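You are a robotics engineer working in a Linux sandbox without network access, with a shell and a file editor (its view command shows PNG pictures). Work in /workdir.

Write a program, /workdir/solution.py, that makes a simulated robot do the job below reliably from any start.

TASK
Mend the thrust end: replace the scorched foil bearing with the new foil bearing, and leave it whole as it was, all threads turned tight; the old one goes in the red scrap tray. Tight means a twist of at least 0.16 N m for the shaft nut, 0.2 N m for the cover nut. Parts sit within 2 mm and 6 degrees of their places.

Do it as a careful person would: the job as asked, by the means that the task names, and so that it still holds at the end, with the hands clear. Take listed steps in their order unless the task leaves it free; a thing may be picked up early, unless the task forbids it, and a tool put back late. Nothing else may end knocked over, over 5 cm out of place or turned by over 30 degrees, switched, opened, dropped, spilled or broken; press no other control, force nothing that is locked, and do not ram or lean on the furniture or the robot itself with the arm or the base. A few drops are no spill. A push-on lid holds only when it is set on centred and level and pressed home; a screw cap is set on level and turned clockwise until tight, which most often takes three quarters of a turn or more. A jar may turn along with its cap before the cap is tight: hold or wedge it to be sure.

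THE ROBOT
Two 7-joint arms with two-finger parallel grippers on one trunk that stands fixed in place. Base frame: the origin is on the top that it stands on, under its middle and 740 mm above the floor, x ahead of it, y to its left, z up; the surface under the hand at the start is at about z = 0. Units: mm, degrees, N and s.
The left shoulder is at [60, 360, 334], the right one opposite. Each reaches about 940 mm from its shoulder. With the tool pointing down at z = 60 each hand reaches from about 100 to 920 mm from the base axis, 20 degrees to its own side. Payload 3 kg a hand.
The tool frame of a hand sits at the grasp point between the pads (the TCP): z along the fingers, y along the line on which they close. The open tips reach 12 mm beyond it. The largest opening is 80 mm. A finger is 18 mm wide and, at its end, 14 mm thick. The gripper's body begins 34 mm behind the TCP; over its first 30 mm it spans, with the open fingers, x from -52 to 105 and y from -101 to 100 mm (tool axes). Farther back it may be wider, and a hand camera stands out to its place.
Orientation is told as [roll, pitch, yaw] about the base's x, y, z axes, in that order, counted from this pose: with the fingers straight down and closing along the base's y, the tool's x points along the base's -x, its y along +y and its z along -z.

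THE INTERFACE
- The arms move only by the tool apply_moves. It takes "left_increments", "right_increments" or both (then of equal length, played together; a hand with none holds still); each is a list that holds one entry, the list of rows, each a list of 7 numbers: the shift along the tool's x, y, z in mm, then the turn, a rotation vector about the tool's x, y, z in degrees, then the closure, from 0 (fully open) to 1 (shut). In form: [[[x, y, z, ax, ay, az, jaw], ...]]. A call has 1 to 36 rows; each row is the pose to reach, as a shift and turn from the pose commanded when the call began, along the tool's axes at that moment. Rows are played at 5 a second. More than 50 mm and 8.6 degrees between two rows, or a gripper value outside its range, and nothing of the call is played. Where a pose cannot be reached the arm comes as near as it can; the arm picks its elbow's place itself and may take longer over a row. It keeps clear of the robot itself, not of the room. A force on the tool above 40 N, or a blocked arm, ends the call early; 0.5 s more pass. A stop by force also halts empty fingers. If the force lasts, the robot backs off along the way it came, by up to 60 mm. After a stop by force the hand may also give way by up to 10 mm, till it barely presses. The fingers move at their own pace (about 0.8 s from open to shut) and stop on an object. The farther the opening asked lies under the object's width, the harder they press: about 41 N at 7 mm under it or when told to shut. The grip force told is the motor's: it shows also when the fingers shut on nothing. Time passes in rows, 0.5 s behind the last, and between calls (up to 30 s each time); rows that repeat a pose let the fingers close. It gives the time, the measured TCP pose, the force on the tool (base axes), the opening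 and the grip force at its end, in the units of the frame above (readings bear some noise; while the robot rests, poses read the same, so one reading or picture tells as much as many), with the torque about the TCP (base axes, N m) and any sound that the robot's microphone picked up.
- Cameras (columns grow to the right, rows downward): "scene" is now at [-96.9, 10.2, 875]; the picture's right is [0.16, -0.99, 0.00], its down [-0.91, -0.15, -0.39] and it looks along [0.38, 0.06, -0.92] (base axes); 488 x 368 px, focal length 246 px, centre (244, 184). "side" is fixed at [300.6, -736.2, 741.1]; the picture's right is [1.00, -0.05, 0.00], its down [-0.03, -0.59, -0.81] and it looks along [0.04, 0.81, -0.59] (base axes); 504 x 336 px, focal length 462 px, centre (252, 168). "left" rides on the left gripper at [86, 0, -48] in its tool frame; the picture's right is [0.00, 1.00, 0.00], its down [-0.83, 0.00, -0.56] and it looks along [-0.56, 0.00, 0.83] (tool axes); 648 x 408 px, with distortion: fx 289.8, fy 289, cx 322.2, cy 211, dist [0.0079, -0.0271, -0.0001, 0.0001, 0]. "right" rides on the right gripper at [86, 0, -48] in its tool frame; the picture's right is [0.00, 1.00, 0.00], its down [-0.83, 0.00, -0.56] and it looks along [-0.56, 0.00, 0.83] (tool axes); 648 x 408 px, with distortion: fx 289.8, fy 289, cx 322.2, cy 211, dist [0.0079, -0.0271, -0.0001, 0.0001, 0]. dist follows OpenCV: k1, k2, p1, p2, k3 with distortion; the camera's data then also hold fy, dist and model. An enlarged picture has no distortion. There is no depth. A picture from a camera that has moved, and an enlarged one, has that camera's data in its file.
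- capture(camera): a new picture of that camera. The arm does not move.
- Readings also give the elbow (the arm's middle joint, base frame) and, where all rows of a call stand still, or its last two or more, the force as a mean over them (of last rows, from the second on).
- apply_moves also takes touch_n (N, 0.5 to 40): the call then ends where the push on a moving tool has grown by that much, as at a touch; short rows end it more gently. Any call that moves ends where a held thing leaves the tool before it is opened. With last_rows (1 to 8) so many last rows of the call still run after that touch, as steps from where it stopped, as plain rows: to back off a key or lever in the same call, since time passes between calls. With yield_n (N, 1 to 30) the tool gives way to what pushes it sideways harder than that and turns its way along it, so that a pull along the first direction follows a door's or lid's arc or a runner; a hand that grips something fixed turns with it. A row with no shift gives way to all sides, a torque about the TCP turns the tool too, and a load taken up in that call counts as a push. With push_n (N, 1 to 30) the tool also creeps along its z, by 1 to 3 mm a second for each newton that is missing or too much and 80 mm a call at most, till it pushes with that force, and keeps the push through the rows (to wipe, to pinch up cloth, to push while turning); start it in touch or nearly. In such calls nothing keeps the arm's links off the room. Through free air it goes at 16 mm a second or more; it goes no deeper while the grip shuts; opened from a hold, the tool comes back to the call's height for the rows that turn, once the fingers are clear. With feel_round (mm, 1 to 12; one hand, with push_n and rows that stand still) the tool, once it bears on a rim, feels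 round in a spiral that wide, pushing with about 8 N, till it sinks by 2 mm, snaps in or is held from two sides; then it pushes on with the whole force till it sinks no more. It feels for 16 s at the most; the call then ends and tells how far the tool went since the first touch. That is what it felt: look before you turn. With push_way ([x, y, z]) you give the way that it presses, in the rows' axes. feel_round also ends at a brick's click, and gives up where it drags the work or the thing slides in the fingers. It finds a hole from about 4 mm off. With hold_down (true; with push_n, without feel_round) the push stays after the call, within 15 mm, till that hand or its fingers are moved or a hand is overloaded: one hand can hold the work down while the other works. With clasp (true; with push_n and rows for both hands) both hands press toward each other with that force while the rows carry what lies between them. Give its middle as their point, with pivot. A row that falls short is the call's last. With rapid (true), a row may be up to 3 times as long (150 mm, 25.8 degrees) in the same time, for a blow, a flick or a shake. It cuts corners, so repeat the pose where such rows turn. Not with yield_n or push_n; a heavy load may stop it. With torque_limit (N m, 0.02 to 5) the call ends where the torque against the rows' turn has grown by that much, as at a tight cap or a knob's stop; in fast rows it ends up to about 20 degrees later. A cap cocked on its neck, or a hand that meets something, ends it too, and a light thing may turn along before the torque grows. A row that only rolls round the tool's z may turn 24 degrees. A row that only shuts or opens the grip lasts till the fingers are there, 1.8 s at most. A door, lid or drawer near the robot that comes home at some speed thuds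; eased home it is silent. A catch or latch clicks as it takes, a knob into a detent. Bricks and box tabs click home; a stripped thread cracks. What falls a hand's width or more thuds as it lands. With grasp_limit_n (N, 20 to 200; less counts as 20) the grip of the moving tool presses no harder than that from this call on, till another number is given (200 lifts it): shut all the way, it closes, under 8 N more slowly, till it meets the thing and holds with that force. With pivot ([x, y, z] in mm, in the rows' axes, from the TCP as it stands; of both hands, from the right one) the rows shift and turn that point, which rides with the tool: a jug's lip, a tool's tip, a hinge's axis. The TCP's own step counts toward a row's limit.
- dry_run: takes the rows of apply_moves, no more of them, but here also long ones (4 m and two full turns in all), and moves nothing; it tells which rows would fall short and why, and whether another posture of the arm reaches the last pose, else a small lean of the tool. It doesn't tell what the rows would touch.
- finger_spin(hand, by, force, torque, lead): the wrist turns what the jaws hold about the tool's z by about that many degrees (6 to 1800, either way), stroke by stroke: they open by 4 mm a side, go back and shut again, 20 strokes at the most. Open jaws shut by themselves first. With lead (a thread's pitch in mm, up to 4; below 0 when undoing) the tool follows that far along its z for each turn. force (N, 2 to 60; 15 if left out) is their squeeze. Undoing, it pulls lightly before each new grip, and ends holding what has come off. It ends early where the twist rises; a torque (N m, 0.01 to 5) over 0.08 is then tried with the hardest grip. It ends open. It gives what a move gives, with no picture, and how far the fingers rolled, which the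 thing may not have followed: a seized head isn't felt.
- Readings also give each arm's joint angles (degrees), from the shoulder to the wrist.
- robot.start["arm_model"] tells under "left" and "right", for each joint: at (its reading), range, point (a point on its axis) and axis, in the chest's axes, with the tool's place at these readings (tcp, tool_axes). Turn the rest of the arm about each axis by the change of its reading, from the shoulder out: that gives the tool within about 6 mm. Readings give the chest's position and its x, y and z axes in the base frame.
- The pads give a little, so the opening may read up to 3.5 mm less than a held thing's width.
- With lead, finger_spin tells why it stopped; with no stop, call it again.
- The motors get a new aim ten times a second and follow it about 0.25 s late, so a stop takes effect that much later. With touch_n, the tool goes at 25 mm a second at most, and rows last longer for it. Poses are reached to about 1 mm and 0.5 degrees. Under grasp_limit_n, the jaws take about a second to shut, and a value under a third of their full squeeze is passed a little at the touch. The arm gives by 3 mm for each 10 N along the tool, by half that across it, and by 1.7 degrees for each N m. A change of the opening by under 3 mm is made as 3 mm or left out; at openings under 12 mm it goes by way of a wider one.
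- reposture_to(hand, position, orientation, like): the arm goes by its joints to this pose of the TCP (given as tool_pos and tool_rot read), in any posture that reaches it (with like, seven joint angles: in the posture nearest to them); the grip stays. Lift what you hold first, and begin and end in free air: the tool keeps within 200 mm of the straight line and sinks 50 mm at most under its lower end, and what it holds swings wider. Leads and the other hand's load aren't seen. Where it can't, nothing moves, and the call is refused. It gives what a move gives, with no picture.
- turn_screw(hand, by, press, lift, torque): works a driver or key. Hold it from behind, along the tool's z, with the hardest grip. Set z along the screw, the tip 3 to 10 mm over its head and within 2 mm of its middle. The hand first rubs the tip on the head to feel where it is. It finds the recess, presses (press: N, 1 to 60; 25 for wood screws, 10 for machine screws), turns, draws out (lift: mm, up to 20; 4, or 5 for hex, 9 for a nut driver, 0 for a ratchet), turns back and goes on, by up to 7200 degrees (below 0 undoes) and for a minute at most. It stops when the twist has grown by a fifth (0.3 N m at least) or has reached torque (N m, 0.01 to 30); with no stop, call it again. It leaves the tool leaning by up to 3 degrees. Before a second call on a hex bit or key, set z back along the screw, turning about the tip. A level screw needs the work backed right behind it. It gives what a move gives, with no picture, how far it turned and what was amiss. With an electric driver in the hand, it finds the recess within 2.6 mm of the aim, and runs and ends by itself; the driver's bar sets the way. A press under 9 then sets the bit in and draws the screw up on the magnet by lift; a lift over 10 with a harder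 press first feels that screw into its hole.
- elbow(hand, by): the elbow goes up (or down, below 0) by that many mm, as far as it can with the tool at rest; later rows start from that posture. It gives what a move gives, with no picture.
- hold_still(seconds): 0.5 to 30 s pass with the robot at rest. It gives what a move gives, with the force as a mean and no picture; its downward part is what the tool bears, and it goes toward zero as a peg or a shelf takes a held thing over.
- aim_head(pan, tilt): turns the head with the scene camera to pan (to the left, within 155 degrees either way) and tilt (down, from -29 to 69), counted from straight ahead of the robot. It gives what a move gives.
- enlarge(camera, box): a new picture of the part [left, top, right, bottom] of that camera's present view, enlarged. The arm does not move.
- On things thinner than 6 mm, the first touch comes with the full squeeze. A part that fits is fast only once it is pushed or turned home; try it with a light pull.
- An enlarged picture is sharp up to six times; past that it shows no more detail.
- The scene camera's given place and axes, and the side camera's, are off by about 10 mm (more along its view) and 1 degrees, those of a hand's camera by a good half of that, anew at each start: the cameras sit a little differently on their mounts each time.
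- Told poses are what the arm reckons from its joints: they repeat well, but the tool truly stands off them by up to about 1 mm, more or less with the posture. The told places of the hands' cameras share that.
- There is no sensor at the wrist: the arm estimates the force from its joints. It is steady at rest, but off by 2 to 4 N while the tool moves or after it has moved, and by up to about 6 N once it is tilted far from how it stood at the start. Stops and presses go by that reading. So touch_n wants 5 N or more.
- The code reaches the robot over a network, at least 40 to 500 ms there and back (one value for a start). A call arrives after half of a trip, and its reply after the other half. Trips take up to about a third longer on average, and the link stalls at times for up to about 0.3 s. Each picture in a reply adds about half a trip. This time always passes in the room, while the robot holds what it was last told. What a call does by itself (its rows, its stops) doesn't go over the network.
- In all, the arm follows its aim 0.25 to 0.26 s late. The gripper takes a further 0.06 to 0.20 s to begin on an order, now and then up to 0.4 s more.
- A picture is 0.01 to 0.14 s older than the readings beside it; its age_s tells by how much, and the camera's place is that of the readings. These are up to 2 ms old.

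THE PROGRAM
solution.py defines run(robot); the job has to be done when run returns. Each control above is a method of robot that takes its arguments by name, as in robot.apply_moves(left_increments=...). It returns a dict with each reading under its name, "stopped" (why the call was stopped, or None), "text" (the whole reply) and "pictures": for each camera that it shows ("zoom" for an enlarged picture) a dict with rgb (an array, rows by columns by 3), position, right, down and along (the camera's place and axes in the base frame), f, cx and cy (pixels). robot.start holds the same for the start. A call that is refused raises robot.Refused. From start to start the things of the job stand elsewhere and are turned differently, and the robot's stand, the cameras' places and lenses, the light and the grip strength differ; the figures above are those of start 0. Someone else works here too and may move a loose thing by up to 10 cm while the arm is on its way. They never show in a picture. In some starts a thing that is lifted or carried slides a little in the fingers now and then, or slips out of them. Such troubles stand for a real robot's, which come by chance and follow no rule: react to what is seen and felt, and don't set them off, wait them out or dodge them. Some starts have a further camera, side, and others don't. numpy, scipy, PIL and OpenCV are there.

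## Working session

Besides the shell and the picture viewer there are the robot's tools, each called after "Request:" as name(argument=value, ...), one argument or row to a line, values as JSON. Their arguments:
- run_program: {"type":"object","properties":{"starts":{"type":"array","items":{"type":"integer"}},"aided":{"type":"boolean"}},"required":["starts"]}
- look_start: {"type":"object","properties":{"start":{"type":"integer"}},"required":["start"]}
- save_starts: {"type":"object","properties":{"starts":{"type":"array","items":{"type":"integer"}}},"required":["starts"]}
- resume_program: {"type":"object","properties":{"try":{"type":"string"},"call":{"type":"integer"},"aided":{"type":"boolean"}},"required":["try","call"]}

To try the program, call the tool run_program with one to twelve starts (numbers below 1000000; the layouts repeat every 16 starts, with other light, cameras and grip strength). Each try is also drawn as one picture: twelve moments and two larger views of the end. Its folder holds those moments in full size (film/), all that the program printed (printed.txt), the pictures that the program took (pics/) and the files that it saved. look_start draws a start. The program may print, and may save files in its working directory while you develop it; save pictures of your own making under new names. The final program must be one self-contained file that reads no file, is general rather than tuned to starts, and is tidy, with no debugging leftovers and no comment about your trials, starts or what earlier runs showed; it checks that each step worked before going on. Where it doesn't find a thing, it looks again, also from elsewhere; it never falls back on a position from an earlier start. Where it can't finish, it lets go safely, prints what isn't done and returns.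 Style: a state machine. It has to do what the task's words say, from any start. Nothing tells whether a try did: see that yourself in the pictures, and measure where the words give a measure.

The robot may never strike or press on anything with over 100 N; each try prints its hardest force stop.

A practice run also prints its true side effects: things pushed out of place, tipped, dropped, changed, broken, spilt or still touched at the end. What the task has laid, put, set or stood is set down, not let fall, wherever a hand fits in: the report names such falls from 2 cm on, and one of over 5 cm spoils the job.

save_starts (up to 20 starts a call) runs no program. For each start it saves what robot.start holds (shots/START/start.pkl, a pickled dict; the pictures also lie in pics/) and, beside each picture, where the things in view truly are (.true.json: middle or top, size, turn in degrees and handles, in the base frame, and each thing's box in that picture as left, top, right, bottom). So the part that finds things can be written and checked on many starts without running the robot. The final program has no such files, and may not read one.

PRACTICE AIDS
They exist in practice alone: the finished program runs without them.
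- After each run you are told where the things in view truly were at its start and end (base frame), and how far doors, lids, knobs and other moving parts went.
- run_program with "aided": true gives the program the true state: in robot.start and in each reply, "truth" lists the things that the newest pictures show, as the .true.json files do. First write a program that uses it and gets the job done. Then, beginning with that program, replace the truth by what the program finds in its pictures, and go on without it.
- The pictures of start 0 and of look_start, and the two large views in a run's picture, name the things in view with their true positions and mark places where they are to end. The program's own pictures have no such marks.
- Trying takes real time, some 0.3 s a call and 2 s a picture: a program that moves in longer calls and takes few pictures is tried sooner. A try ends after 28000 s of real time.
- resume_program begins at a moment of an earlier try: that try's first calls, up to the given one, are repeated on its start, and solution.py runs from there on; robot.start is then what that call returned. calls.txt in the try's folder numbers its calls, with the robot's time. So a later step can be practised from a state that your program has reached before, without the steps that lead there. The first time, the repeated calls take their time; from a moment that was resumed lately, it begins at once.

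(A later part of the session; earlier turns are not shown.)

```bash
cd /workdir; sed -n 1,360p dev/src/60_job.py
```

```text
# ------------------------------------------------------------------ the job

SURVEY_POSES = [pose_at((400, -520, 400), -90), pose_at((420, -300, 420), 0), pose_at((420, -300, 420), 100),
                pose_at((560, -40, 400), 180), pose_at((420, 60, 420), 190), pose_at((380, 200, 400), 120),
                pose_at((380, 200, 420), -45)]
FURTHER_POSES = [pose_at((330, -60, 400), 160), pose_at((580, -150, 400), 60)]
WAIST = 5.0                 # how far beyond the grasp point a part's gripped band lies
LOW_THINGS = 15.0           # up to this height the map can't tell how high a thing is
STUD_SIDESTEP = 40.0        # yaw from the line of the studs at which the hand passes between them
BY_POST = 40.0
EASEL_NUDGES = 12, 25, 40   # by how much the hand may ease the leaflet back to get at a part that lies against it
TWIST_NOISE = 0.1           # N m by which the twist that the arm reckons may be off
MOST_STROKES = 24
MOST_TROUBLES = 7           # for one step on one part
MOST_STEPS = 250


class State(Enum):
    SURVEY = auto()
    CALIBRATE = auto()
    MAP = auto()
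    RECORD = auto()
    PLAN = auto()
    UNSCREW = auto()
    LIFT_OFF = auto()
    STOW = auto()
    SCRAP = auto()
    FETCH = auto()
    SEAT = auto()
    TIGHTEN = auto()
    SEARCH = auto()
    INSPECT = auto()
    RECOVER = auto()
    GIVE_UP = auto()
    RETIRE = auto()
    DONE = auto()


class Job:
    """The state machine. Each state is a method that returns the next state, or raises Trouble.

    The right arm does the work; the left one only fetches or scraps where the right one can't reach.
    """

    def __init__(self, robot):
        self.robot = robot
        self.right, self.left = self.arms = Arm(robot, "right"), Arm(robot, "left")
        nut_grips = [Grip(14.5, 25, 34), Grip(22, 25, 34, cost=80), Grip(3, 15.5, 26, cost=80)]
        bearing_grips = [Grip(30.5, 49, 62)]
        self.nuts = [Part(f"{side} cover nut", COVER_NUT, (x, 0, FLANGE_TOP), STUD_TOP, nut_grips, twist=0.2)
                     for side, x in (("right", STUD_OFFSET), ("left", -STUD_OFFSET))]
        cover_grips = [Grip(73, 25.5, 42), Grip(80, 25.5, 42), Grip(18, 65.5, WIDEST), Grip(32, 65.5, WIDEST)]
        self.cover = Part("cover", COVER, (0, 0, HOUSING_TOP), 97, cover_grips)
        self.shaft_nut = Part("shaft nut", SHAFT_NUT, (0, 0, 104), SHAFT_TOP, nut_grips, twist=0.16)
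        self.runner = Part("runner", RUNNER, (0, 0, 84), SHAFT_TOP, [Grip(20.5, 23.5, 40), Grip(8, 53, 66)])
        self.old = Part("scorched bearing", OLD_BEARING, (0, 0, 54), SHAFT_TOP, bearing_grips)
        self.new = Part("new bearing", NEW_BEARING, (0, 0, 54), SHAFT_TOP, bearing_grips, status=LOST)
        self.strip_order = [*self.nuts, self.cover, self.shaft_nut, self.runner, self.old]
        self.build_order = [self.new, self.runner, self.shaft_nut, self.cover, *self.nuts]
        self.room = Room(self.arms, robot.start["pictures"]["scene"]["position"], [*self.strip_order, self.new])
        self.arm, self.scrapper, self.part = self.right, self.right, None
        self.views, self.outlooks = [], SURVEY_POSES + FURTHER_POSES
        self.cover_places, self.records = [], {}
        self.troubles, self.resume = Counter(), State.SURVEY

    def run(self):
        state = State.SURVEY
        for _ in range(MOST_STEPS):
            if state is State.DONE:
                return
            state = self.step(state)
        self.step(self.step(State.GIVE_UP))

    def step(self, state):
        try:
            return getattr(self, state.name.lower())()
        except (Trouble, self.robot.Refused) as trouble:
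            print(f"{state.name.lower()}{f' ({self.part.name})' if self.part else ''}: {trouble}")
            if state in (State.GIVE_UP, State.RETIRE):
                return State.RETIRE if state is State.GIVE_UP else State.DONE
            if state is not State.RECOVER:
                self.resume = state if state in (State.SURVEY, State.CALIBRATE, State.MAP) else State.PLAN
            self.troubles[state, self.part] += 1
            return State.RECOVER if self.troubles[state, self.part] < MOST_TROUBLES else State.GIVE_UP

    # ---- states: finding things

    def survey(self):
        self.use(self.right)
        self.look_round(len(SURVEY_POSES))
        self.cover_places = [place for place in spot(self.views, COVER, HOUSING_TOP) if self.room.robot_gap(place) > 100]
        if not self.cover_places:
            raise Trouble("the thrust end is not in sight")
        return State.CALIBRATE

    def calibrate(self):
        if not self.cover_places:
            return State.SURVEY
        arm, place = self.arm, self.cover_places.pop(0)
        self.room.survey(self.views)
        self.travel(pose_at(place + 220 * UP, arm.middle_yaw(place)))
        frame, score = fit([arm.look(place + 60 * UP, 110)], COVER, COVER.postures(place, [0]), [28, 28, 0, 0, 0, 10])
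        if score < FAIR_MATCH:
            raise Trouble("what was spotted is not the cover")
        self.cover_places.append(frame.place)
        fixture = frame.turned(180 * (frame.yaw > 0)) @ Frame(-self.cover.seat)
        features = [(part.shape, Frame(part.seat)) for part in (self.cover, *self.nuts)]
        self.room.fixture = self.calibrate_on(fixture, features, 135, 85)
        for part in self.strip_order:
            part.frame = self.seat_of(part)
        self.views = [view.remounted(arm.mount) for view in self.views]
        return State.MAP

    def map(self):
        if self.troubles[State.MAP, None]:
            self.look_round(2)
        self.room.tray = tray_in(self.views)
        if self.room.tray is None:
            raise Trouble("the red scrap tray is not in sight")
        for place in spot(self.views, NEW_BEARING):
            nearest = sorted(self.views, key=lambda view: (not view.shows(place, 20), view.pixel_size(place)))[:2]
            frame, score = fit(nearest, NEW_BEARING, [Frame(place)], [10, 10, 0, 0, 0, 0])
            if score > FAIR_MATCH:
                self.new.frame, self.new.status = frame, LOOSE
                self.room.survey(self.views)
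                self.records[HOME] = Record(self.views[-len(SURVEY_POSES):], self.room.clouds())
                return State.PLAN
        raise Trouble("the new bearing is not in sight")

    def record(self):
        """Take the wide views again with the cover off, to have them at hand if a part should get lost."""
        self.use(self.right)
        self.records[LOOSE] = Record(self.look_again(self.records[HOME]), self.room.clouds())
        return State.PLAN

    def search(self):
        part = self.part
        self.use(self.right)
        finds = []
        for place in self.clues(part):
            finds.append(self.examine(part, place))
            frame, score = best_of(finds)
            if score > (GOOD_MATCH if np.linalg.norm(frame.place - part.frame.place) < 20 else SURE_MATCH):
                break
        if score < GOOD_MATCH:
            raise Trouble("it is nowhere to be seen")
        seat, frame = self.seat_of(part), frame.turned(180 * (frame.axes[:, 0] @ part.frame.axes[:, 0] < 0))
        crosswise = not part.shape.is_round and abs(frame.axes[:, 0] @ seat.axes[:, 1]) > 0.1
        if gap(frame.place, seat.place) < 6 and frame.tilt < (15 if part.twist else 4) and not crosswise:
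            self.note_on_post(part, frame.place if gap(frame.place, seat.place) > 2 else seat.place, frame.place[2])
        else:
            self.note_loose(part, frame)
        return State.PLAN

    def plan(self):
        stripping = self.old.status in ON_POST
        for self.part in self.room.parts:
            if self.part.status == LOST:
                return State.SEARCH
            if self.part.status == HELD:
                if self.part is self.old:
                    return State.SCRAP
                return State.STOW if stripping or self.part.askew or self.arm is self.left else State.SEAT
        if self.cover.status == LOOSE and LOOSE not in self.records:
            return State.RECORD
        if stripping:
            for self.part in self.strip_order:
                if self.part.status in ON_POST:
                    return State.UNSCREW if self.part.twist else State.LIFT_OFF
                if gap(self.part.frame.place, self.room.fixture.place) < HOUSING_RADIUS + 10:
                    return State.FETCH
        for self.part in (self.old, *self.build_order):
            if self.part.status == LOOSE:
                return State.FETCH
            if self.part.status == PERCHED:
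                return State.TIGHTEN if self.part.twist else State.LIFT_OFF
        return State.INSPECT

    # ---- states: taking apart

    def unscrew(self):
        nut, arm = self.part, self.use_afresh(self.right)
        first, last = self.straddle(nut, 1)
        lead, rise = (last - first) / 360 * THREAD_PITCH, np.inf
        for _ in range(MOST_STROKES):
            foot = nut.frame.place[2]
            arm.roll(0, last, arm.aim[2] + lead)
            if not arm.holds(nut):
                raise Trouble(f"the fingers shut to {arm.width:.0f} mm")
            if (foot + lead > nut.rest - 0.6 or rise < 0.3 * lead) and self.pulls_free(nut):
                self.draw_off(nut, Frame((*nut.frame.place[:2], arm.pose[2] - nut.grip.height)))
                return State.PLAN
            arm.roll(nut.grip.opening, first, foot + lead + nut.grip.height)
            rise = self.see_on_post(nut, foot + lead, 3) - foot
        raise Trouble("it does not come off")

    def lift_off(self):
        part, arm = self.part, self.use_afresh(self.right)
        place = part.frame.outward(part.grip.height * UP)
        poses = np.array([pose_at(place, yaw) for yaw in self.yaws_on_post(part)])
        pose = self.room.choose(arm, poses, 0, part.grip.opening, FIXTURE_TOP)
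        if pose is None:
            raise Trouble("the hand can't get at it")
        arm.set_opening(part.grip.opening)
        self.travel(at_height(pose, max(pose[2] + 25, SHAFT_TOP + 22)))
        self.see_on_post(part, part.frame.place[2], 3)
        self.shut_on(part, at_height(pose, part.frame.place[2] + part.grip.height))
        self.draw_off(part, part.frame)
        return State.PLAN

    def stow(self):
        """Put the held part on a free place, as near to upright as the hand can turn it.

        What can't be stood up yet is laid across the arm's reach, where the hand can lean to either end of it.
        """
        part, arm = self.part, self.arm
        shared = self.arms if arm is self.left or part is self.old else [arm]
        saved_for = self.cover if part in self.nuts and self.cover.status in ON_POST else None
        for tries, place in zip(range(16), self.room.free_spots(part, shared, saved_for)):
            poses, axes = self.layings(part, place, PITCHES if part.askew else [0])
            unrest = part.shape.unrest(slant(axes))
            lengthwise = abs(axes @ direction(arm.azimuth(place))) * (slant(axes) > part.shape.tipping)
            costs = 3 * unrest + 0.3 * np.hypot(*poses.T[4:]) + 80 * lengthwise
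            costs[unrest > unrest.min() + 12 + 2 * tries] = np.inf
            pose = self.room.choose(arm, poses, costs, part.grip.opening, tries=6)
            if pose is not None:
                self.hover(pose, 27)
                if self.room.is_bare(arm.look(), place, part):
                    self.lower_and_let_go(part, pose, part.grip.opening)
                    return State.PLAN
        raise Trouble("there is no free place for it")

    def scrap(self):
        part, room = self.part, self.room
        pose = self.tray_pose(part)
        if pose is not None:
            self.hover(pose, 50)
            lookout, room.tray = self.arm.aim, self.find_tray()
            if gap(room.tray.place, lookout) > 45 or self.arm.aim is not lookout:
                return State.SCRAP
            pose = self.tray_pose(part)
        if pose is None:
            self.scrapper = self.left if self.arm is self.right else self.right
            return State.STOW
        self.lower_and_let_go(part, pose, part.grip.width + 8)
        return State.PLAN

    # ---- states: building up

    def fetch(self):
        part, shape = self.part, self.part.shape
        first, second = self.arms[::-1] if part is self.old and self.scrapper is self.left else self.arms
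        for arm, nudge in [(first, 0), (second, 0), *product([first], EASEL_NUDGES)]:
            self.use_afresh(arm)
            pose = self.grasp_pose(part, nudge)
            if pose is not None:
                break
        else:
            raise Trouble("neither hand can get at it")
        if not arm.calibrated:
            part.frame = self.calibrate_on(part.frame, [(shape, Frame((0, 0, 0)))], shape.height, 70)
            return State.FETCH
        arm.set_opening(part.grip.opening)
        planned, grasp = part.frame, part.frame.inverse() @ Frame(pose[:3], tool_axes(pose))
        for more, span in ((60, 14), (0, 4)):
            self.hover(pose, more)
            self.see_loose(part, span)
            if gap(part.frame.place, planned.place) > 8 or slant(part.frame.axes[:, 2] @ planned.axes) > 8:
                return State.FETCH
            pose = pose_of(part.frame @ grasp, pose[3])
        arm.move(at_height(pose, arm.aim[2]))
        self.shut_on(part, pose, loosely=part.frame.tilt > 6 or abs(grasp.place @ grasp.axes)[0] > 3)
        self.take_up(part, part.frame)
        arm.slide_to(arm.aim[2] + 15, 5)
        return State.PLAN

    def seat(self):
        part, arm = self.part, self.arm
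        yaws = self.yaws_on_post(part)
        pose = self.room.choose(arm, self.seatings(part, yaws), 0, part.grip.opening, FIXTURE_TOP)
        if pose is None:
            raise Trouble("the hand can't bring it to its post")
        self.travel(at_height(pose, pose[2] + max(part.entry, SHAFT_TOP) - part.rest + 16))
        if not self.check_grip(part) and not self.troubles[State.SEAT, part]:
            raise Trouble("it does not sit straight in the fingers")
        poses = self.seatings(part, yaws)
        pose = poses[abs(poses[:, 3] - arm.aim[3]).argmin()]
        arm.move(at_height(pose, arm.aim[2]), at_height(pose, pose[2] + part.entry - part.rest + 5))
        if (abs(arm.pose - arm.aim) > PLAY).any() or gap(arm.aim, pose) > 0.3:
            arm.move(at_height(pose, arm.aim[2]))
        self.push_home(part)
        arm.load = None
        self.note_on_post(part, self.seat_of(part).place, part.rest)
        arm.set_opening(part.grip.opening)
        if not part.twist:
            arm.slide_to(arm.aim[2] + 25, 8)
        if self.see_on_post(part, part.rest + 2, 6) > part.rest + 2.5:
            raise Trouble(f"it stands {part.frame.place[2] - part.rest:.1f} mm too high")
        return State.PLAN

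    def tighten(self):
        nut, arm = self.part, self.use(self.right)
        first, last = self.straddle(nut, -1)
        lead, stalls = (first - last) / 360 * THREAD_PITCH, 0       # the last strokes that took it no lower
        for _ in range(MOST_STROKES):
            foot = nut.frame.place[2]
            press = 2.0 if foot > nut.rest - 1.5 else 0.0
            arm.roll(0, last, arm.aim[2] - lead - press)
            if not arm.holds(nut):
                raise Trouble(f"the fingers shut to {arm.width:.0f} mm")
            arm.roll(nut.grip.opening, first, max(foot - lead, nut.seat[2]) + nut.grip.height)
            stalls = stalls + 1 if foot - self.see_on_post(nut, foot - lead, 3) < 0.5 * lead else 0
            if stalls > 1 and nut.frame.place[2] < nut.seat[2] + 1.5:
                proved = arm.meets_twist(nut.twist + TWIST_NOISE)
                if proved or stalls > 5:
                    print(f"the {nut.name} {'holds' if proved else 'turns no more, but is not shown to hold'} {nut.twist} N m")
                    nut.status = HOME
                    return State.PLAN
            elif stalls > 3:
                print(f"the {nut.name} does not go down its thread")
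                self.troubles[State.TIGHTEN, nut] += 1
                return State.UNSCREW if self.troubles[State.TIGHTEN, nut] < MOST_TROUBLES else State.GIVE_UP
        raise Trouble("it does not get tight")

    def inspect(self):
        arm, place = self.use(self.right), self.room.fixture.place
        self.part = None
        self.travel(pose_at(place + 240 * UP, self.room.fixture.yaw + 90))
        view = arm.look(place + 130 * UP, 80)
        for part in (self.cover, *self.nuts):
            frame, score = fit([view], part.shape, [self.seat_of(part)], [0, 1.2, 5, 0, 0, 0], arm.tool.axes)
            if score < FAIR_MATCH or abs(frame.place[2] - part.seat[2]) > 3:
                self.part = part
                raise Trouble("it is not seen in its seat")
        return State.RETIRE

    # ---- states: trouble and ending

    def recover(self):
        arm, part = self.arm, self.part
        arm.read(self.robot.hold_still(seconds=0.5))
        self.room.shunned.append(arm.aim)
        if arm.load is not None and arm.holds(arm.load):
            arm.load.askew = True
        elif part is not None:
            part.status, part.fell = LOST, arm.load is not None
            if part.fell:
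                part.frame, arm.load = Frame(arm.tool.place, (arm.tool @ part.in_hand).axes), None
            arm.set_opening(min(max(part.grip.opening, arm.width + 6), WIDEST))
        self.rise()
        return self.resume

    def give_up(self):
        if self.arm.load is not None and self.arm.holds(self.arm.load):
            self.part = self.arm.load
            self.stow()
        return State.RETIRE

    def retire(self):
        undone = [f"the {part.name} is {part.status}" for part in self.build_order if part.status != HOME]
```

```bash
cd /workdir; sed -n 360,720p dev/src/60_job.py
```

```text
        undone = [f"the {part.name} is {part.status}" for part in self.build_order if part.status != HOME]
        if self.old.status != SCRAPPED:
            undone.insert(0, f"the {self.old.name} is {self.old.status}")
        print("Not done: " + "; ".join(undone) + "." if undone else "The bearing is replaced and the thrust end is whole.")
        arm = self.arm
        if arm.load is not None and arm.holds(arm.load):
            arm.feel_down(arm.load.grip.height - 5, 2.5)
        arm.load = None
        arm.set_opening(min(max(arm.opening, arm.width + 8), WIDEST))
        self.rise(60)
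        return State.DONE

    # ---- getting about

    def use(self, arm):
        """Make this the working arm, with the other one parked out of its way."""
        other = self.left if arm is self.right else self.right
        if not other.parked:
            self.arm = other
            self.travel(other.rest)
        self.arm, arm.parked, other.parked = arm, False, True
        return arm

    def use_afresh(self, arm):
        """Take an arm into use for a new piece of work, unwinding it first if its elbow has wandered round."""
        if abs(self.use(arm).joints[2]) > 55 and self.try_travel(arm.neutral) and arm.aim[2] < arm.neutral[2] + 5:
            arm.unwind()
        return arm

    def travel(self, pose):
        self.arm.move(*self.room.route(self.arm, pose))

    def cleared(self, pose):
        """The pose, raised as far as it takes to be well clear of everything."""
        return at_height(pose, max(pose[2], self.room.clear_heights(self.arm, pose[None])[0]))

    def hover(self, pose, more=0.0):
        self.travel(self.cleared(pose) + [0, 0, more, 0, 0, 0])

    def try_travel(self, pose):
        """Go to a pose, or higher where it is not clear. False if it is out of reach."""
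        pose = self.cleared(pose)
        reached = self.arm.reaches(self.room.route(self.arm, pose))
        if reached:
            self.travel(pose)
        return reached

    def rise(self, more=1.0):
        """Go straight up until the hand is clear, first easing the wrist if it is at its end."""
        arm = self.arm
        z = self.cleared(arm.aim)[2] + more
        if not arm.reaches([at_height(arm.aim, z)]):
            arm.move(arm.aim + np.clip(arm.middle_yaw(arm.aim) - arm.aim[3], -20, 20) * np.eye(6)[3])
        arm.slide_to(z, 12)

    def seat_of(self, part):
        return self.room.fixture @ Frame(part.seat)

    def yaws_on_post(self, part):
        """The yaws at which a part is brought to its post or taken from it."""
        middle = self.arm.middle_yaw(self.seat_of(part).place)
        if part.twist:
            return middle + np.arange(ROLL_RANGE, 0, -30)
        sidesteps = [0] if part is self.cover else [-STUD_SIDESTEP, STUD_SIDESTEP]
        yaws = self.room.fixture.yaw + lattice(180.0 * np.arange(-2, 4), sidesteps).sum(1)
        return yaws[abs(yaws - middle) < ROLL_RANGE]

    def seatings(self, part, yaws):
        """Tool poses that bring the held part to rest on its post, at each of the yaws."""
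        rest = Frame((*self.seat_of(part).place[:2], part.rest))
        return np.array([pose_of(rest.turned(yaw) @ part.in_hand.inverse(), yaw) for yaw in yaws])

    def layings(self, part, place, pitches):
        """Tool poses that lay the held part on a place, and the way its axis then points."""
        poses = self.arm.stances(place, pitches)
        axes = tool_axes(poses)
        poses[:, :2] -= (axes @ part.in_hand.outward(part.shape.middle))[:, :2]
        poses[:, 2] -= (np.vstack([part.in_hand.outward(part.shape.points), FINGERTIPS]) @ axes[:, 2].T).min(0)
        return poses, axes @ part.in_hand.axes[:, 2]

    def graspings(self, part, offset):
        """Tool poses at which the fingers close round a loose part, off its middle by an offset along the pads."""
        band = part.frame.outward((part.grip.height - WAIST) * UP)
        poses = self.arm.stances(band, PITCHES, heading(part.frame.axes[:, 2]), 5)
        axes = tool_axes(poses)
        poses[:, :3] += axes @ [offset, 0, -WAIST]
        poses[:, 2] = np.maximum(poses[:, 2], part.floor + 1.2 - (FINGERTIPS @ axes[:, 2].T).min(0))
        return poses

    def grasp_costs(self, part, poses, plain, nudge):
        """How far each grasp is from square on the part, from one that can stand it upright, and from having room."""
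        arm, axis = self.arm, part.frame.axes[:, 2] @ tool_axes(poses)
        tilts = slant(axis @ tool_axes(arm.stances(poses[0, :3], PITCHES)[:len(PITCHES)]).transpose(0, 2, 1))
        lean, skew = np.hypot(*poses.T[4:]), abs(axis[:, 1])
        costs = 2 * part.shape.unrest(tilts).min(0) + 0.5 * lean + 230 * skew + 300 * (skew > 0.36)
        if part.frame.tilt < 6:
            costs += 150 * ((lean > 0) | (not plain))
            if not part.shape.is_round:
                aside = abs((poses[:, 3] - part.frame.yaw + 180) % 360 - 180)
                costs += np.minimum(aside, 210 - aside)
        costs += np.min([self.room.rate(arm, poses, part.grip.opening, part.floor + low, part, nudge) + 12 * low
                         for low in (0, LOW_THINGS)], 0)
        solid = part.frame.outward(part.shape.solid)
        return np.array([np.inf if np.isinf(cost) or hand_meets(pose, part.grip.opening, solid) else cost
                         for pose, cost in zip(poses, costs)])

    def tray_pose(self, part):
        """The best way to stand the held part in the tray: upright in its middle, else aside or leaning."""
        tray = self.room.tray
        places = tray.outward(lattice([-25, 0, 25], [-22, 0, 22], [TRAY_FLOOR]))
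        poses, axes = map(np.concatenate, zip(*(self.layings(part, place, [-20, -10, 0, 10, 20]) for place in places)))
        costs = gap(poses, tray.place) + 2 * slant(axes)
        return self.room.choose(self.arm, poses, costs, part.grip.width + 8, TRAY_FLOOR, 80)

    def grasp_pose(self, part, nudge):
        """Pick the grip and the pose to take a loose part; None if the arm has no way."""
        ways = []
        for offset, part.grip in product((0, -6, 6), part.grips):
            if not ways or min(cost for _, _, cost in ways) > 100:
                poses = self.graspings(part, offset)
                costs = self.grasp_costs(part, poses, not ways, nudge) + 25 * abs(offset) + part.grip.cost
                ways += zip([part.grip] * len(poses), poses, costs)
        grips, poses, costs = zip(*ways)
        best = self.room.best_in_reach(self.arm, np.array(poses), np.array(costs), 80)
        part.grip = grips[best or 0]
        return None if best is None else poses[best]

    # ---- looking

    def look_round(self, count):
        """Add wide views from the next outlooks."""
        for pose in self.outlooks[:count]:
            if self.try_travel(pose):
                self.views.append(self.arm.look())
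        self.outlooks = self.outlooks[count:] + self.outlooks[:count]

    def look_again(self, record):
        """Wide views from the poses of a record."""
        views = []
        for earlier in record.views:
            if self.try_travel(earlier.pose):
                self.arm.set_opening(WIDEST)
                views.append(self.arm.look())
        return views

    def clues(self, part):
        """Places to look for a lost part: where it was last, its post, and where the bench has changed."""
        room, last, post = self.room, part.frame.outward(part.shape.middle), self.seat_of(part).place
        yield last
        if gap(last, post) >= BY_POST:
            yield post
        record = self.records.get(self.cover.status, self.records.get(LOOSE, self.records[HOME]))
        views = self.look_again(record)
        room.tray, room.easel = tray_in(views) or room.tray, easel_in(views) or room.easel
        yield from room.changes(record, views, part.shape) + [room.tray.place] * (part is self.old)

    def examine(self, part, place):
        """Look closely for a lost part near a place, from the fixture's far side; returns its best frame and match."""
        arm, shape, room = self.arm, part.shape, self.room
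        finds = [self.look_at_post(part)] if gap(place, self.seat_of(part).place) < BY_POST else []
        if finds and finds[0][1] > SURE_MATCH and not room.is_taken(shape, finds[0][0]):
            return finds[0]
        span, middle = max(16, 0.45 * shape.radius) + 12 * (self.troubles[State.SEARCH, part] % 3), arm.middle_yaw(place)
        places, views = room.footings(place, span), []
        facing = np.clip((heading(room.fixture.place - place) - middle + 180) % 360 - 180, -95, 95) + middle
        above = [pose_at(places[-1] + (shape.height + 110) * UP, facing + aside) for aside in (-50, 50)]
        afar = [view.pose for view in sorted(self.records[HOME].views, key=lambda view: view.pixel_size(place))
                if view.shows(place, 20)]
        for pose in above + afar:
            if len(views) < 2 and self.try_travel(pose):
                views.append(arm.look(places[0] + shape.middle, shape.radius + span + 8 + np.ptp(places, 0)[2] / 2))
        finds += [fit_lying(views, shape, places, span)] if views else []
        return best_of([(part.frame, 0), *(find for find in finds if not room.is_taken(shape, find[0]))])

    def calibrate_on(self, anchor, features, top, radius):
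        """Calibrate the hand's camera on things that stand round `anchor`; returns where that truly is."""
        arm, views = self.arm, []
        middle, target = arm.middle_yaw(anchor.place), anchor.outward(top * UP)
        for yaw, aside, height in ((130, 0, 120), (60, 45, 75), (0, 0, 135), (-60, -45, 75), (-130, 0, 100), (-20, 25, 60)):
            if self.try_travel(pose_at(target + aside * direction(anchor.yaw) + height * UP, middle + yaw)):
                views.append(arm.look(target, radius))
        mount, anchor, miss = calibrate(views, anchor, features, arm.mount)
        if miss > 0.4:
            raise Trouble("the views from the hand do not agree")
        arm.mount, arm.calibrated = mount, True
        return anchor

    def find_tray(self):
        """Look for the tray from here, then from the outlooks."""
        view = self.arm.look()
        for _ in self.outlooks:
            tray = tray_in([view])
            if tray is not None:
                return tray
            self.look_round(1)
            view = self.views[-1]
        raise Trouble("the red scrap tray is not in sight")

    def look_at_post(self, part):
        """Look from two sides for a lost part anywhere on its post; returns the best frame and its match."""
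        arm, seat, views = self.arm, self.seat_of(part), []
        reach = (part.entry - part.seat[2]) / 2 + 2
        guess = seat @ Frame((reach - 2) * UP)
        for aside in (-70, 70):
            self.travel(pose_at((*seat.place[:2], 205), arm.middle_yaw(seat.place) + aside))
            views.append(arm.look(guess.outward(part.shape.height * UP), part.shape.radius + reach))
        frame, score = fit(views, part.shape, [guess], [8, 8, reach, 0, 0, 0])
        return best_of([(frame, score), fit(views, part.shape, [frame], [4, 4, 4, 10, 10, 0])])

    def see_on_post(self, part, foot, reach):
        """Measure and return the height of a part's foot on its post, which is within `reach` of `foot`."""
        guess = Frame((*part.frame.place[:2], foot), part.frame.axes)
        view = self.arm.look(guess.outward(part.shape.height * UP), part.shape.radius + reach + 4)
        frame, score = fit([view], part.shape, [guess], [0, 1.2, reach, 0, 0, 0], self.arm.tool.axes)
        if score < FAIR_MATCH:
            raise Trouble("it is not seen on its post")
        self.note_on_post(part, guess.place, frame.place[2])
        return frame.place[2]

    def note_on_post(self, part, place, foot):
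        part.frame, part.grip = Frame((*place[:2], foot), self.room.fixture.axes), part.grips[0]
        seated = np.linalg.norm(part.frame.place - self.seat_of(part).place) < 1.7
        part.status = HOME if seated and not part.twist and not part.fell else PERCHED

    def see_loose(self, part, span):
        """Measure where a loose part lies, within `span` of its place."""
        shape = part.shape
        view = self.arm.look(part.frame.outward(shape.middle), shape.radius + span + 12)
        spin = 0 if shape.is_round and not 6 < part.frame.tilt < 174 else min(span, 10)
        frame, score = fit([view], shape, [part.frame], [span, span, 0, 0, 0, spin])
        if score < FAIR_MATCH:
            raise Trouble("it is not where it was")
        self.note_loose(part, frame)

    def note_loose(self, part, frame):
        scrapped = part is self.old and not part.fell and self.room.in_tray(frame.outward(part.shape.middle), 10)
        part.frame, part.status = frame, SCRAPPED if scrapped else LOOSE

    def check_grip(self, part):
        """See how far the held part has slid or turned in the fingers. False if it is not seen straight in them."""
        arm, shape = self.arm, part.shape
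        guess = arm.tool @ part.in_hand
        view = arm.look(guess.outward(shape.height * UP), shape.radius + 10)
        yaws, spin = ([0], 0) if shape.is_round else (range(-80, 100, 20), 10)
        frame, score = fit([view], shape, [guess.turned(yaw) for yaw in yaws], [0, 0.5, 9, 0, 0, spin], arm.tool.axes)
        if score > FAIR_MATCH:
            seen = arm.tool.inverse() @ frame
            part.in_hand = Frame(seen.place * UP, seen.axes)
        return score > FAIR_MATCH

    # ---- handling

    def shut_on(self, part, pose, loosely=False):
        """Go down round the part from right above it, and grip it; a tumbled part may be taken at any width."""
        arm = self.arm
        if arm.feel_down(pose[2], 2.5) and arm.aim[2] > pose[2] + 3:
            raise Trouble("the fingers met something on the way down")
        arm.set_opening(0)
        if loosely and arm.width > 10 and not arm.holds(part):
            part.grip = part.grip._replace(width=arm.width)
        if not arm.holds(part):
            raise Trouble(f"the fingers shut to {arm.width:.0f} mm")

    def take_up(self, part, frame):
        """Note that the gripped part, last seen at `frame`, goes with the hand from now on."""
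        arm = self.arm
        part.in_hand, part.askew = arm.tool.inverse() @ frame, max(frame.tilt, np.hypot(*arm.aim[4:])) > 6
        part.askew |= part.grip is not part.grips[0] or gap(part.in_hand.place, (0, 0)) > 4
        if not part.askew:
            yaw = 0 if part.shape.is_round else (frame.yaw - arm.pose[3] + 90) % 180 - 90
            part.in_hand = Frame(part.in_hand.place * UP, TOOL_DOWN).turned(yaw)
        part.status, part.fell, arm.load = HELD, False, part

    def draw_off(self, part, frame):
        """Pull a gripped part up its post until it is clear."""
        arm = self.arm
        self.take_up(part, frame)
        top = arm.aim[2] + max(part.entry, SHAFT_TOP) - frame.place[2] + 8
        if part is self.old:
            arm.slide_to(arm.aim[2] + 20)
        arm.slide_to(top, 5)
        if not arm.holds(part):
            raise Trouble("it stayed behind")

    def straddle(self, nut, sense):
        """Put the open fingers round a nut; returns the yaws between which to turn it (1: off, -1: on)."""
        arm, place = self.arm, nut.frame.outward(nut.grip.height * UP)
        middle = arm.middle_yaw(place)
        if gap(arm.aim, place) > 3 or arm.aim[2] > place[2] + 8:
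            arm.set_opening(nut.grip.opening)
            self.travel(pose_at(place + 25 * UP, middle - 0.6 * sense * ROLL_RANGE))
            self.see_on_post(nut, nut.frame.place[2], 4)
            place = nut.frame.outward(nut.grip.height * UP)
            arm.move(pose_at(place + 23 * UP, arm.aim[3]))
            if arm.feel_down(place[2], 2.5):
                raise Trouble("the fingers met something on the way down")
        else:
            arm.move(pose_at(place, arm.aim[3]))
        ends = []
        for way in (-sense, sense):
            yaws = (middle + way * angle for angle in np.arange(ROLL_RANGE, 0, -30))
            ends.append(next((yaw for yaw in yaws if arm.reaches([pose_at(place, yaw)])), middle))
        if ends[0] == ends[1]:
            raise Trouble("the wrist can't turn there")
        arm.roll(nut.grip.opening, ends[0], place[2])
        return ends

    def pulls_free(self, nut):
        """Try the gripped nut with a light pull."""
        arm = self.arm
        z, force = arm.aim[2], arm.force[2]
        arm.slide_to(z + 4.5)
        if force - arm.force[2] < 6.5 and arm.pose[2] > z + 2 and arm.holds(nut):
            return True
        arm.slide_to(z)
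        return False

    def push_home(self, part):
        """Lower the held part on its post until it bears on its seat, easing it on where it catches."""
        arm, near = self.arm, 2.0 if part.twist else 1.2

        def proud():
            return (arm.tool @ part.in_hand).place[2] - part.rest

        for attempt, force in enumerate((14, 14, 24, 24, 0)):
            if not arm.feel_down(arm.aim[2] - proud() - 7):
                raise Trouble("it met nothing on its post")
            if proud() > near:
                self.check_grip(part)
            if proud() < near:
                return
            if force and (attempt % 2 or proud() > part.entry - part.rest - 4):
                arm.play([arm.aim] * 2, push_n=8, feel_round=3)
            elif force:
                arm.press_down(arm.aim[2] - proud() - 9, force, 8 * (part.shape.is_round and not part.twist))
        raise Trouble(f"it catches {proud():.0f} mm above its seat")

    def lower_and_let_go(self, part, pose, opening):
        """Set the held part down at a pose, feeling for the last of the way, and see where it stays."""
        arm = self.arm
        self.hover(pose)
        if not arm.feel_down(pose[2] - 12):
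            raise Trouble("it met nothing to stand on")
        frame = arm.tool @ part.in_hand
        place = at_height(frame.place, TRAY_FLOOR * self.room.in_tray(frame.place))
        arm.load, part.status, part.frame = None, LOST, frame if part.askew else Frame(place).turned(frame.yaw)
        arm.set_opening(opening)
        arm.slide_to(arm.aim[2] + 50, 15)
        if not part.askew:
            self.see_loose(part, 10)


def run(robot):
    Job(robot).run()
```

```bash
cd /workdir; cat dev/src/50_room.py; cat dev/src/30_bench.py
```

```text
# ------------------------------------------------------------------ what stands where, and ways round it

HOME, PERCHED, HELD = "in its seat", "on its post, but not home", "in the hand"
LOOSE, SCRAPPED, LOST = "lying loose", "in the scrap tray", "not found"
ON_POST = (HOME, PERCHED)
THREAD_LENGTH, THREAD_PITCH = 7.0, 1.0


class Grip(NamedTuple):
    height: float       # of the grasp point over the part's foot
    width: float        # of the fingers on the part
    opening: float      # of the fingers clear of it
    cost: float = 0.0   # for a grip that holds less well


class Record(NamedTuple):
    """Wide views of the bench, and where the movable things were in them."""
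    views: list
    clouds: dict


class Part:
    """A part of the job.

    seat: its foot in the fixture's frame; entry: the foot's height where it first meets its post;
    grips: how to take it upright, then other ways for when it has tumbled; twist: how tight a nut has to be.
    A held part is `askew` if it may not sit straight in the fingers. One that `fell` is set down anew wherever it lands.
    """

    def __init__(self, name, shape, seat, entry, grips, twist=None, status=HOME):
        self.name, self.shape, self.seat, self.entry = name, shape, np.array(seat, float), entry
        self.grips, self.grip, self.twist, self.status = grips, grips[0], twist, status
        self.frame, self.in_hand, self.askew, self.fell = None, None, False, False
        self.rest = self.seat[2] + (THREAD_LENGTH if twist else 0)

    @property
    def cloud(self):
        return self.frame.outward(self.shape.points)

    @property
    def floor(self):
        return max(self.cloud[:, 2].min(), 0)


def block(frame, half, top):
    return frame.outward(lattice([-half[0], half[0]], [-half[1], half[1]], [0, top]))


def distance_to_segment(points, a, b):
    along = np.clip((points - a) @ (b - a) / ((b - a) @ (b - a)), 0, 1)
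    return np.linalg.norm(points - a - along[..., None] * (b - a), axis=-1)


class Room:
    """The bench as known so far. It judges hand poses by the room they leave and finds the ways between them."""

    def __init__(self, arms, head, parts):
        self.parts = parts
        self.fixture = self.tray = self.easel = None
        self.shunned = []       # poses at which something went wrong
        self.bare = np.zeros(BENCH_SHAPE, bool)
        self.unknown = np.full(BENCH_SHAPE, TALLEST, np.float32)
        self.robot_parts = [(np.zeros(3), 100 * UP, 55), (100 * UP, np.array(head, float), 30)]
        for arm in arms:
            foot = arm.shoulder * [1, 1, 0]
            self.robot_parts += [(foot, arm.shoulder + 40 * UP, 65), (foot + [0, 0, 45], foot + [-70, 0, 45], 92)]
        self.by_robot = self.robot_gap(CELLS) < 75

    def robot_gap(self, points):
        return np.min([distance_to_segment(points, a, b) - radius for a, b, radius in self.robot_parts], 0)

    def survey(self, views):
        """Map the bare top and all that stands on it beside the things of the job."""
        self.easel = easel_in(views)
        self.bare, self.unknown = carve(views, [self.fixture_cloud(), *self.clouds().values()] if self.fixture else [])
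        self.unknown[self.by_robot | (CELLS[..., 0] < 30)] = 0

    def fixture_cloud(self):
        housing = self.fixture.outward(np.vstack([arc(HOUSING_RADIUS + 3, z) for z in (PLATE_TOP, HOUSING_TOP)]))
        return np.vstack([housing, block(self.fixture, [PLATE_HALF + 2] * 2, PLATE_TOP + 5),
                          block(self.fixture, (68, 35), FIXTURE_TOP)])

    def clouds(self):
        """Point clouds round the known things that can be moved."""
        clouds = {part: part.frame.outward(part.shape.grown(1.1)) for part in self.standing_parts()}
        clouds["tray"] = block(self.tray, TRAY_HALF + 4, TRAY_RIM)
        if self.easel:
            clouds["easel"] = self.easel.outward(easel_points(4))
        return clouds

    def in_tray(self, points, border=0):
        return (abs(self.tray.inward(points)[..., :2]) < TRAY_HALF - border).all(-1)

    def standing_parts(self, without=None):
        return [part for part in self.parts if part is not without and part.frame and part.status not in (HELD, LOST)]

    def is_taken(self, shape, frame):
        """Whether a shape at this frame would fill the space of the housing or of a known part."""
        solid = frame.outward(shape.solid)
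        radii = gap(solid, self.fixture.place)
        inside = [(radii > BORE_RADIUS) & (radii < HOUSING_RADIUS - 3) & (solid[:, 2] < HOUSING_TOP - 3)]
        inside += [part.shape.contains(part.frame.inward(solid)) for part in self.standing_parts()]
        return np.any(inside, 0).mean() > 0.15

    def known_heights(self, parts):
        """The heights of the fixture, the tray and these parts."""
        heights = np.zeros(BENCH_SHAPE, np.float32)

        def rise(where, z):
            heights[:] = np.maximum(heights, where * z)

        if self.fixture:
            x, y, _ = np.moveaxis(abs(self.fixture.inward(CELLS)), -1, 0)
            rise(np.maximum(x, y) < PLATE_HALF, PLATE_TOP)
            rise(np.hypot(x - PLATE_HALF + 13, y - PLATE_HALF + 13) < 8, PLATE_TOP + 9)
            rise(np.hypot(x, y) < HOUSING_RADIUS, HOUSING_TOP)
            rise(np.hypot(x, y) < 8, SHAFT_TOP)
            rise(np.hypot(x - STUD_OFFSET, y) < 4, STUD_TOP)
        if self.tray:
            rise(self.in_tray(CELLS, -2), np.where(self.in_tray(CELLS, 7), TRAY_FLOOR, TRAY_RIM))
        for part in parts:
            cells, levels = np.column_stack(cell_of(part.cloud)[::-1]).astype(np.int32), np.round(part.cloud[:, 2])
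            for z in np.unique(levels):
                rise(cv2.fillConvexPoly(np.zeros(BENCH_SHAPE, np.uint8), cv2.convexHull(cells[levels >= z]), 1), z)
        return heights

    def other_heights(self, nudge=0):
        """The heights of what is no part of the job: the easel, as if nudged back by so much, and all that is unknown."""
        if self.easel is None:
            return self.unknown
        slack, local = 2 if self.fixture else 25, self.easel.inward(CELLS)[..., :2] - [nudge, 0]
        card = np.minimum((local[..., 0] + EASEL_HALF[0] + slack) / EASEL_LEAN, 1) * (EASEL_TOP + 5)
        return np.maximum(self.unknown, card * (abs(local) < EASEL_HALF + slack).all(-1), dtype=np.float32)

    def heights(self, without=None, nudge=0):
        return np.maximum(self.other_heights(nudge), self.known_heights(self.standing_parts(without)))

    def ground(self):
        """The heights of the faces that are wide enough for a part to lie on."""
        heights = self.known_heights([part for part in self.parts if part.status in ON_POST])
        return cv2.morphologyEx(heights, cv2.MORPH_OPEN, disc(4))

    def footings(self, place, span):
        """The place at each of the commonest levels of the ground round it, the lowest first."""
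        levels = Counter(self.ground()[gap(CELLS, place) < span]).most_common(2) or [(0, 0)]
        return [at_height(place, level) for level, _ in sorted(levels)]

    def changes(self, record, views, shape):
        """Places where the views differ from those on record for no known reason, the likeliest first.

        Where a thing has left since, the bare top is to be expected.
        """
        now, then = self.clouds(), record.clouds
        moved = [thing for thing in {*now, *then}
                 if thing not in now or thing not in then or np.linalg.norm(now[thing].mean(0) - then[thing].mean(0)) > 4]
        arrived, left = ([clouds[thing] for thing in moved if thing in clouds] for clouds in (now, then))
        middles, scores = CELLS + self.ground()[..., None] * UP + shape.middle, [np.zeros(BENCH_SHAPE)] * 2
        for view in views:
            earlier = min(record.views, key=lambda other: abs(other.pose - view.pose).max())
            hidden, uncovered, known = (cv2.dilate(view.covered(clouds), disc(1)) for clouds in (
                arrived + view.fingers(), left, [self.fixture_cloud(), *now.values()]))
            strange = np.where(uncovered, 0.6 * (1 - view.colours()["top"]) * (1 - known), view.changes(earlier))
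            scores.append(ring_mean(view.sample(strange * (1 - hidden), middles), 0, min(0.8 * shape.radius, 35)))
        score = np.sort(scores, 0)[-3:].mean(0) * np.where(self.bare | (self.unknown < 45), 1, 0.5)
        found = peaks([score], shape.radius + 10, 4)
        return [place for place, value in found if value > 0.5 * found[0][1]]

    def clear_heights(self, arm, poses):
        """For each pose, the height of the grasp point at which the arm passes over everything."""
        heights, (hand, links, _) = self.heights(), arm.body(poses, max(arm.opening, arm.width))
        needs = [(cv2.dilate(heights, disc(margin / CELL))[cell_of(points)] - points[..., 2]).max(1)
                 for points, margin in ((hand, 15), (links, 10 + LINK_MARGIN))]
        return np.maximum(*needs) + poses[:, 2] + 18

    def route(self, arm, goal):
        """Straight up, across on a taut line over all that is in the way, and straight down to the goal."""
        if gap(arm.aim, goal) < 4 and abs(arm.aim[3:] - goal[3:]).max() < 3:
            return [at_height(goal, max(goal[2], arm.aim[2])), goal]
        poses = np.array([arm.aim] + arm.path(arm.aim, [goal], 15, 8))
        poses[:, 2] = np.maximum(poses[:, 2], self.clear_heights(arm, poses))
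        corners = [0]
        while corners[-1] < len(poses) - 1:
            ahead = np.arange(corners[-1] + 1, len(poses))
            corners.append(ahead[np.argmax((poses[ahead, 2] - poses[corners[-1], 2] - 0.5) / (ahead - corners[-1]))])
        return [poses[0], *poses[corners], poses[-1], goal]

    def rate(self, arm, poses, opening, above=0.0, without=None, nudge=0):
        """The cost of each pose for the arm; infinite where it meets something that stands higher than `above`."""
        heights, (hand, links, wrist) = self.heights(without, nudge), arm.body(poses, opening)

        def clear(points, margin):
            under = cv2.dilate(heights, disc(margin / CELL))[cell_of(points)]
            return ((points[..., 2] > under + 2) | (under <= above + 1)).all(1)

        margins = np.max([margin * (clear(hand, margin) & clear(links, 2 * margin + LINK_MARGIN)) for margin in MARGINS], 0)
        stretch, lowest = np.linalg.norm(wrist - arm.shoulder, axis=1), np.hstack([hand, links])[..., 2].min(1)
        costs = (np.interp(margins, (1, 3, 10, 30), (200, 70, 25, 0)) + 0.02 * abs(poses[:, 3] - arm.aim[3])
                 + 0.12 * np.maximum(abs(poses[:, 3] - arm.middle_yaw(poses[0])) - 50, 0)
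                 + 0.7 * np.maximum(65 - self.robot_gap(np.hstack([hand[:, ::5], links[:, ::3]])).min(1), 0)
                 + 2 * np.maximum(250 - stretch, 0) + np.maximum(stretch - 690, 0))
        for pose in self.shunned:
            costs += 90 * (abs(poses - pose) < [25, 25, np.inf, 22, 12, 12]).all(1)
        return np.where((margins == 0) | (stretch < 222) | (stretch > 730) | (lowest < -1), np.inf, costs)

    def best_in_reach(self, arm, poses, costs, tries=40):
        """Index of the cheapest of the poses that the arm can get to from above, or None."""
        for _ in range(tries):
            best = costs.argmin()
            if np.isinf(costs[best]):
                break
            pose = poses[best]
            if arm.reaches(self.route(arm, at_height(pose, pose[2] + 90)) + [pose]):
                return best
            costs = costs + 30 * (abs(poses - pose) <= [20, 20, 20, 12, 7, 7]).all(1)
            costs[best] = np.inf
        return None

    def choose(self, arm, poses, costs, opening, above=0.0, tries=40):
        """The best of the poses that leaves room round the hand and is in reach, or None."""
        best = self.best_in_reach(arm, poses, costs + self.rate(arm, poses, opening, above), tries)
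        return None if best is None else poses[best]

    def free_spots(self, part, arms, saved_for=None):
        """Bare places to stand a part on: near the fixture, with room to work, and well within reach of these arms.

        A part that has to be righted gets more room. The best place for the part `saved_for` is left free.
        """
        cells, radius, more = CELLS[::4, ::4], part.shape.radius, 100 * part.askew
        room, headroom = (CELL * cv2.distanceTransform(free.astype(np.uint8), cv2.DIST_L2, 5)[::4, ::4]
                          for free in (self.bare, self.other_heights() < 45))
        away = gap(cells, self.fixture.place)
        good = (room > radius + 20) & (away > 130 + radius) & (self.robot_gap(cells) > 120)
        good &= gap(cells, self.tray.place) > 110 + radius
        costs = (abs(away - 130 - more) + 1.5 * np.maximum(radius + 120 + more / 2 - headroom, 0)
                 + np.maximum(radius + 60 - room, 0) + 3 * np.maximum(radius + 180 - self.robot_gap(cells), 0))
        costs += 4 * np.maximum(310 - headroom - away, 0)       # hemmed in between the fixture and a tall thing
        taken = [(other, other.frame.place) for other in self.standing_parts()]
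        taken += zip([saved_for], self.free_spots(saved_for, arms)) if saved_for else []
        for other, place in taken:
            space = gap(cells, place) - radius - other.shape.radius
            good &= space > 25
            costs += 12 * np.maximum(45 + more / 3 - space, 0)
        for reach in (gap(cells, arm.shoulder) for arm in arms):
            good &= (reach > 285) & (reach < 700)
            costs += 1.5 * np.maximum(350 + more - reach, 0) + 6 * np.maximum(abs(reach - 480) - 165, 0)
        while good.any():
            place = cells[good][costs[good].argmin()]
            good &= gap(cells, place) > 45
            yield place

    def is_bare(self, view, place, carried):
        """Whether a wide view from the hand that carries a part still shows the bare top round a place."""
        top, load = view.colours()["top"], carried.shape.grown(1.6 if carried.askew else 1)
        shown = 1 - view.covered([*view.fingers(), (view.tool @ carried.in_hand).outward(load)])
        seen = view.sample(cv2.erode(shown, disc(8)), CELLS) > 0.9
        seen &= gap(CELLS, place) < carried.shape.radius + 25
        covered = seen & (view.sample(top, CELLS) < 0.5)
        if covered.sum() * CELL ** 2 < 250:
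            return True
        self.bare &= ~covered
        return False
# ------------------------------------------------------------------ the bench top

CELL = 2.5
BENCH_LOW, BENCH_HIGH = np.array([-60.0, -700.0]), np.array([780.0, 700.0])
BENCH_SHAPE = tuple(((BENCH_HIGH - BENCH_LOW) / CELL).astype(int))
CELLS = np.dstack([BENCH_LOW + CELL * np.dstack(np.indices(BENCH_SHAPE)), np.zeros(BENCH_SHAPE)])
TALLEST = 300.0
MARGINS, LINK_MARGIN = (1, 3, 6, 10, 15, 22, 30), 15
TRAY_HALF, TRAY_RIM, TRAY_FLOOR = np.array([65.0, 60.0]), 35.0, 4.0
EASEL_HALF, EASEL_LEAN, EASEL_TOP = np.array([96.5, 210.0]), 134.0, 265.0


def cell_of(points):
    index = np.round((np.asarray(points)[..., :2] - BENCH_LOW) / CELL).astype(int)
    return np.clip(index[..., 0], 0, BENCH_SHAPE[0] - 1), np.clip(index[..., 1], 0, BENCH_SHAPE[1] - 1)


def ring_mean(image, inner, outer):
    reach = int(outer / CELL)
    radii = CELL * np.hypot(*(np.indices((2 * reach + 1,) * 2) - reach))
    kernel = ((radii >= inner) & (radii <= outer)).astype(np.float32)
    return cv2.filter2D(image, -1, kernel / kernel.sum(), borderType=cv2.BORDER_CONSTANT)


def peaks(scores, spacing, count):
    """The cells with the highest scores in any view, ranked by all views together, and those scores."""
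    best, votes = np.max(scores, 0), sum(cv2.dilate(score.astype(np.float32), disc(5)) for score in scores)
    found = []
    for _ in range(count):
        near = best * (gap(CELLS, CELLS.reshape(-1, 3)[votes.argmax()]) < 25) * (votes > 0)
        if near.max() > 0.2:
            found.append((CELLS.reshape(-1, 3)[near.argmax()], near.max()))
            votes[gap(CELLS, found[-1][0]) < spacing] = 0
    return found


def spot(views, shape, level=0.0):
    """Likely places of a shape that stands upright at a level, by its colours and the bare top round it."""
    scores, inner = [], 1.5 * PLATE_HALF if level else shape.radius + 12
    for view in views:
        colours = view.colours()
        score = 0.4 + 0.6 * np.minimum(ring_mean(view.sample(colours["top"], CELLS), inner, inner + 20) / 0.35, 1)
        for colour, *radii, z in shape.paint:
            score *= ring_mean(view.sample(colours[colour], CELLS + (level + z) * UP), *radii)
        scores.append(score)
    return [place + level * UP for place, _ in peaks(scores, 2 * shape.radius + 15, 4)]


def tray_points(margin):
    return lattice(*(np.linspace(-half, half, 6) for half in TRAY_HALF + margin), [1, TRAY_RIM - 1])


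def easel_points(margin):
    """The leaflet on its easel: a card that leans back over a flat foot."""
    (x, y), (up, across) = EASEL_HALF + margin, lattice(np.linspace(0, 1, 9), np.linspace(-1, 1, 11)).T
    card = np.column_stack([up * (EASEL_LEAN + 2 * margin) - x, across * y, up * EASEL_TOP])
    return np.vstack([card, lattice(np.linspace(-x, x, 6), np.linspace(-y, y, 8), [2])])


def lay_over(views, masks, solid, low, high):
    """The level frame, with (x, y, yaw) from low to high, in which a solid best fills the masks, and how well."""
    points = np.vstack([solid(-4), solid(4)])
    weights = np.repeat([2, -1.2], len(points) // 2) / len(points)
    best, spans = np.add(high, low) / 2, np.subtract(high, low) / 2
    for step in (28, 8, 4, 1.5):
        steps = np.array([step, step, np.degrees(step / gap(points, (0, 0)).max())])
        tries = best + lattice(*[np.arange(-n, n + 1) for n in np.round(spans / steps)]) * steps
        clouds = points @ turn(tries[:, 2:] * UP).transpose(0, 2, 1) + (tries * [1, 1, 0])[:, None]
        scores = np.array([view.sample(mask, clouds) @ weights for view, mask in zip(views, masks)])
        best, spans = tries[scores.sum(0).argmax()], 2.5 * steps
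    return Frame(best * [1, 1, 0]).turned(best[2]), scores[:, scores.sum(0).argmax()]


def tray_in(views):
    """The red tray's frame as these views show it, or None."""
    masks = [view.colours()["red"] for view in views]
    fits = [lay_over(views, masks, tray_points, (*BENCH_LOW, yaw - 40), (*BENCH_HIGH, yaw + 40)) for yaw in (0, 90)]
    frame, scores = max(fits, key=lambda found: found[1].sum())
    return frame if scores.max() > 0.38 else None


def easel_in(views):
    """The frame of the leaflet's easel, which faces the robot, as these views show it, or None."""
    masks = [colours["pale"] - colours["top"] for colours in (view.colours() for view in views)]
    frame, scores = lay_over(views, masks, easel_points, (250, -500, -60), (BENCH_HIGH[0], 500, 60))
    return frame if np.median(scores) > 0.15 else None


def carve(views, known):
    """Where the top is bare, and how high unknown things may stand on it.

    Space is empty wherever some view looks through it at the bare top or at one of the `known` point clouds.
    """
    cells = CELLS[::2, ::2]
    levels = np.arange(0, TALLEST + 1, 15)
    bare = np.zeros(BENCH_SHAPE, bool)
    empty = np.zeros((len(levels), *cells.shape[:2]), bool)
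    for view in views:
        top = cv2.morphologyEx(view.colours()["top"], cv2.MORPH_OPEN, disc(4))
        bare |= view.sample(top, CELLS) > 0.5
        clear = cv2.dilate(np.maximum(top, view.covered(known)), disc(2))
        for k, z in enumerate(levels):
            empty[k] |= view.sample(clear, cells + z * UP) > 0.5
    empty[-1] = True
    heights = cv2.medianBlur(levels[empty.argmax(0)].astype(np.float32), 3)
    return bare, np.kron(heights, np.ones((2, 2), np.float32))
```

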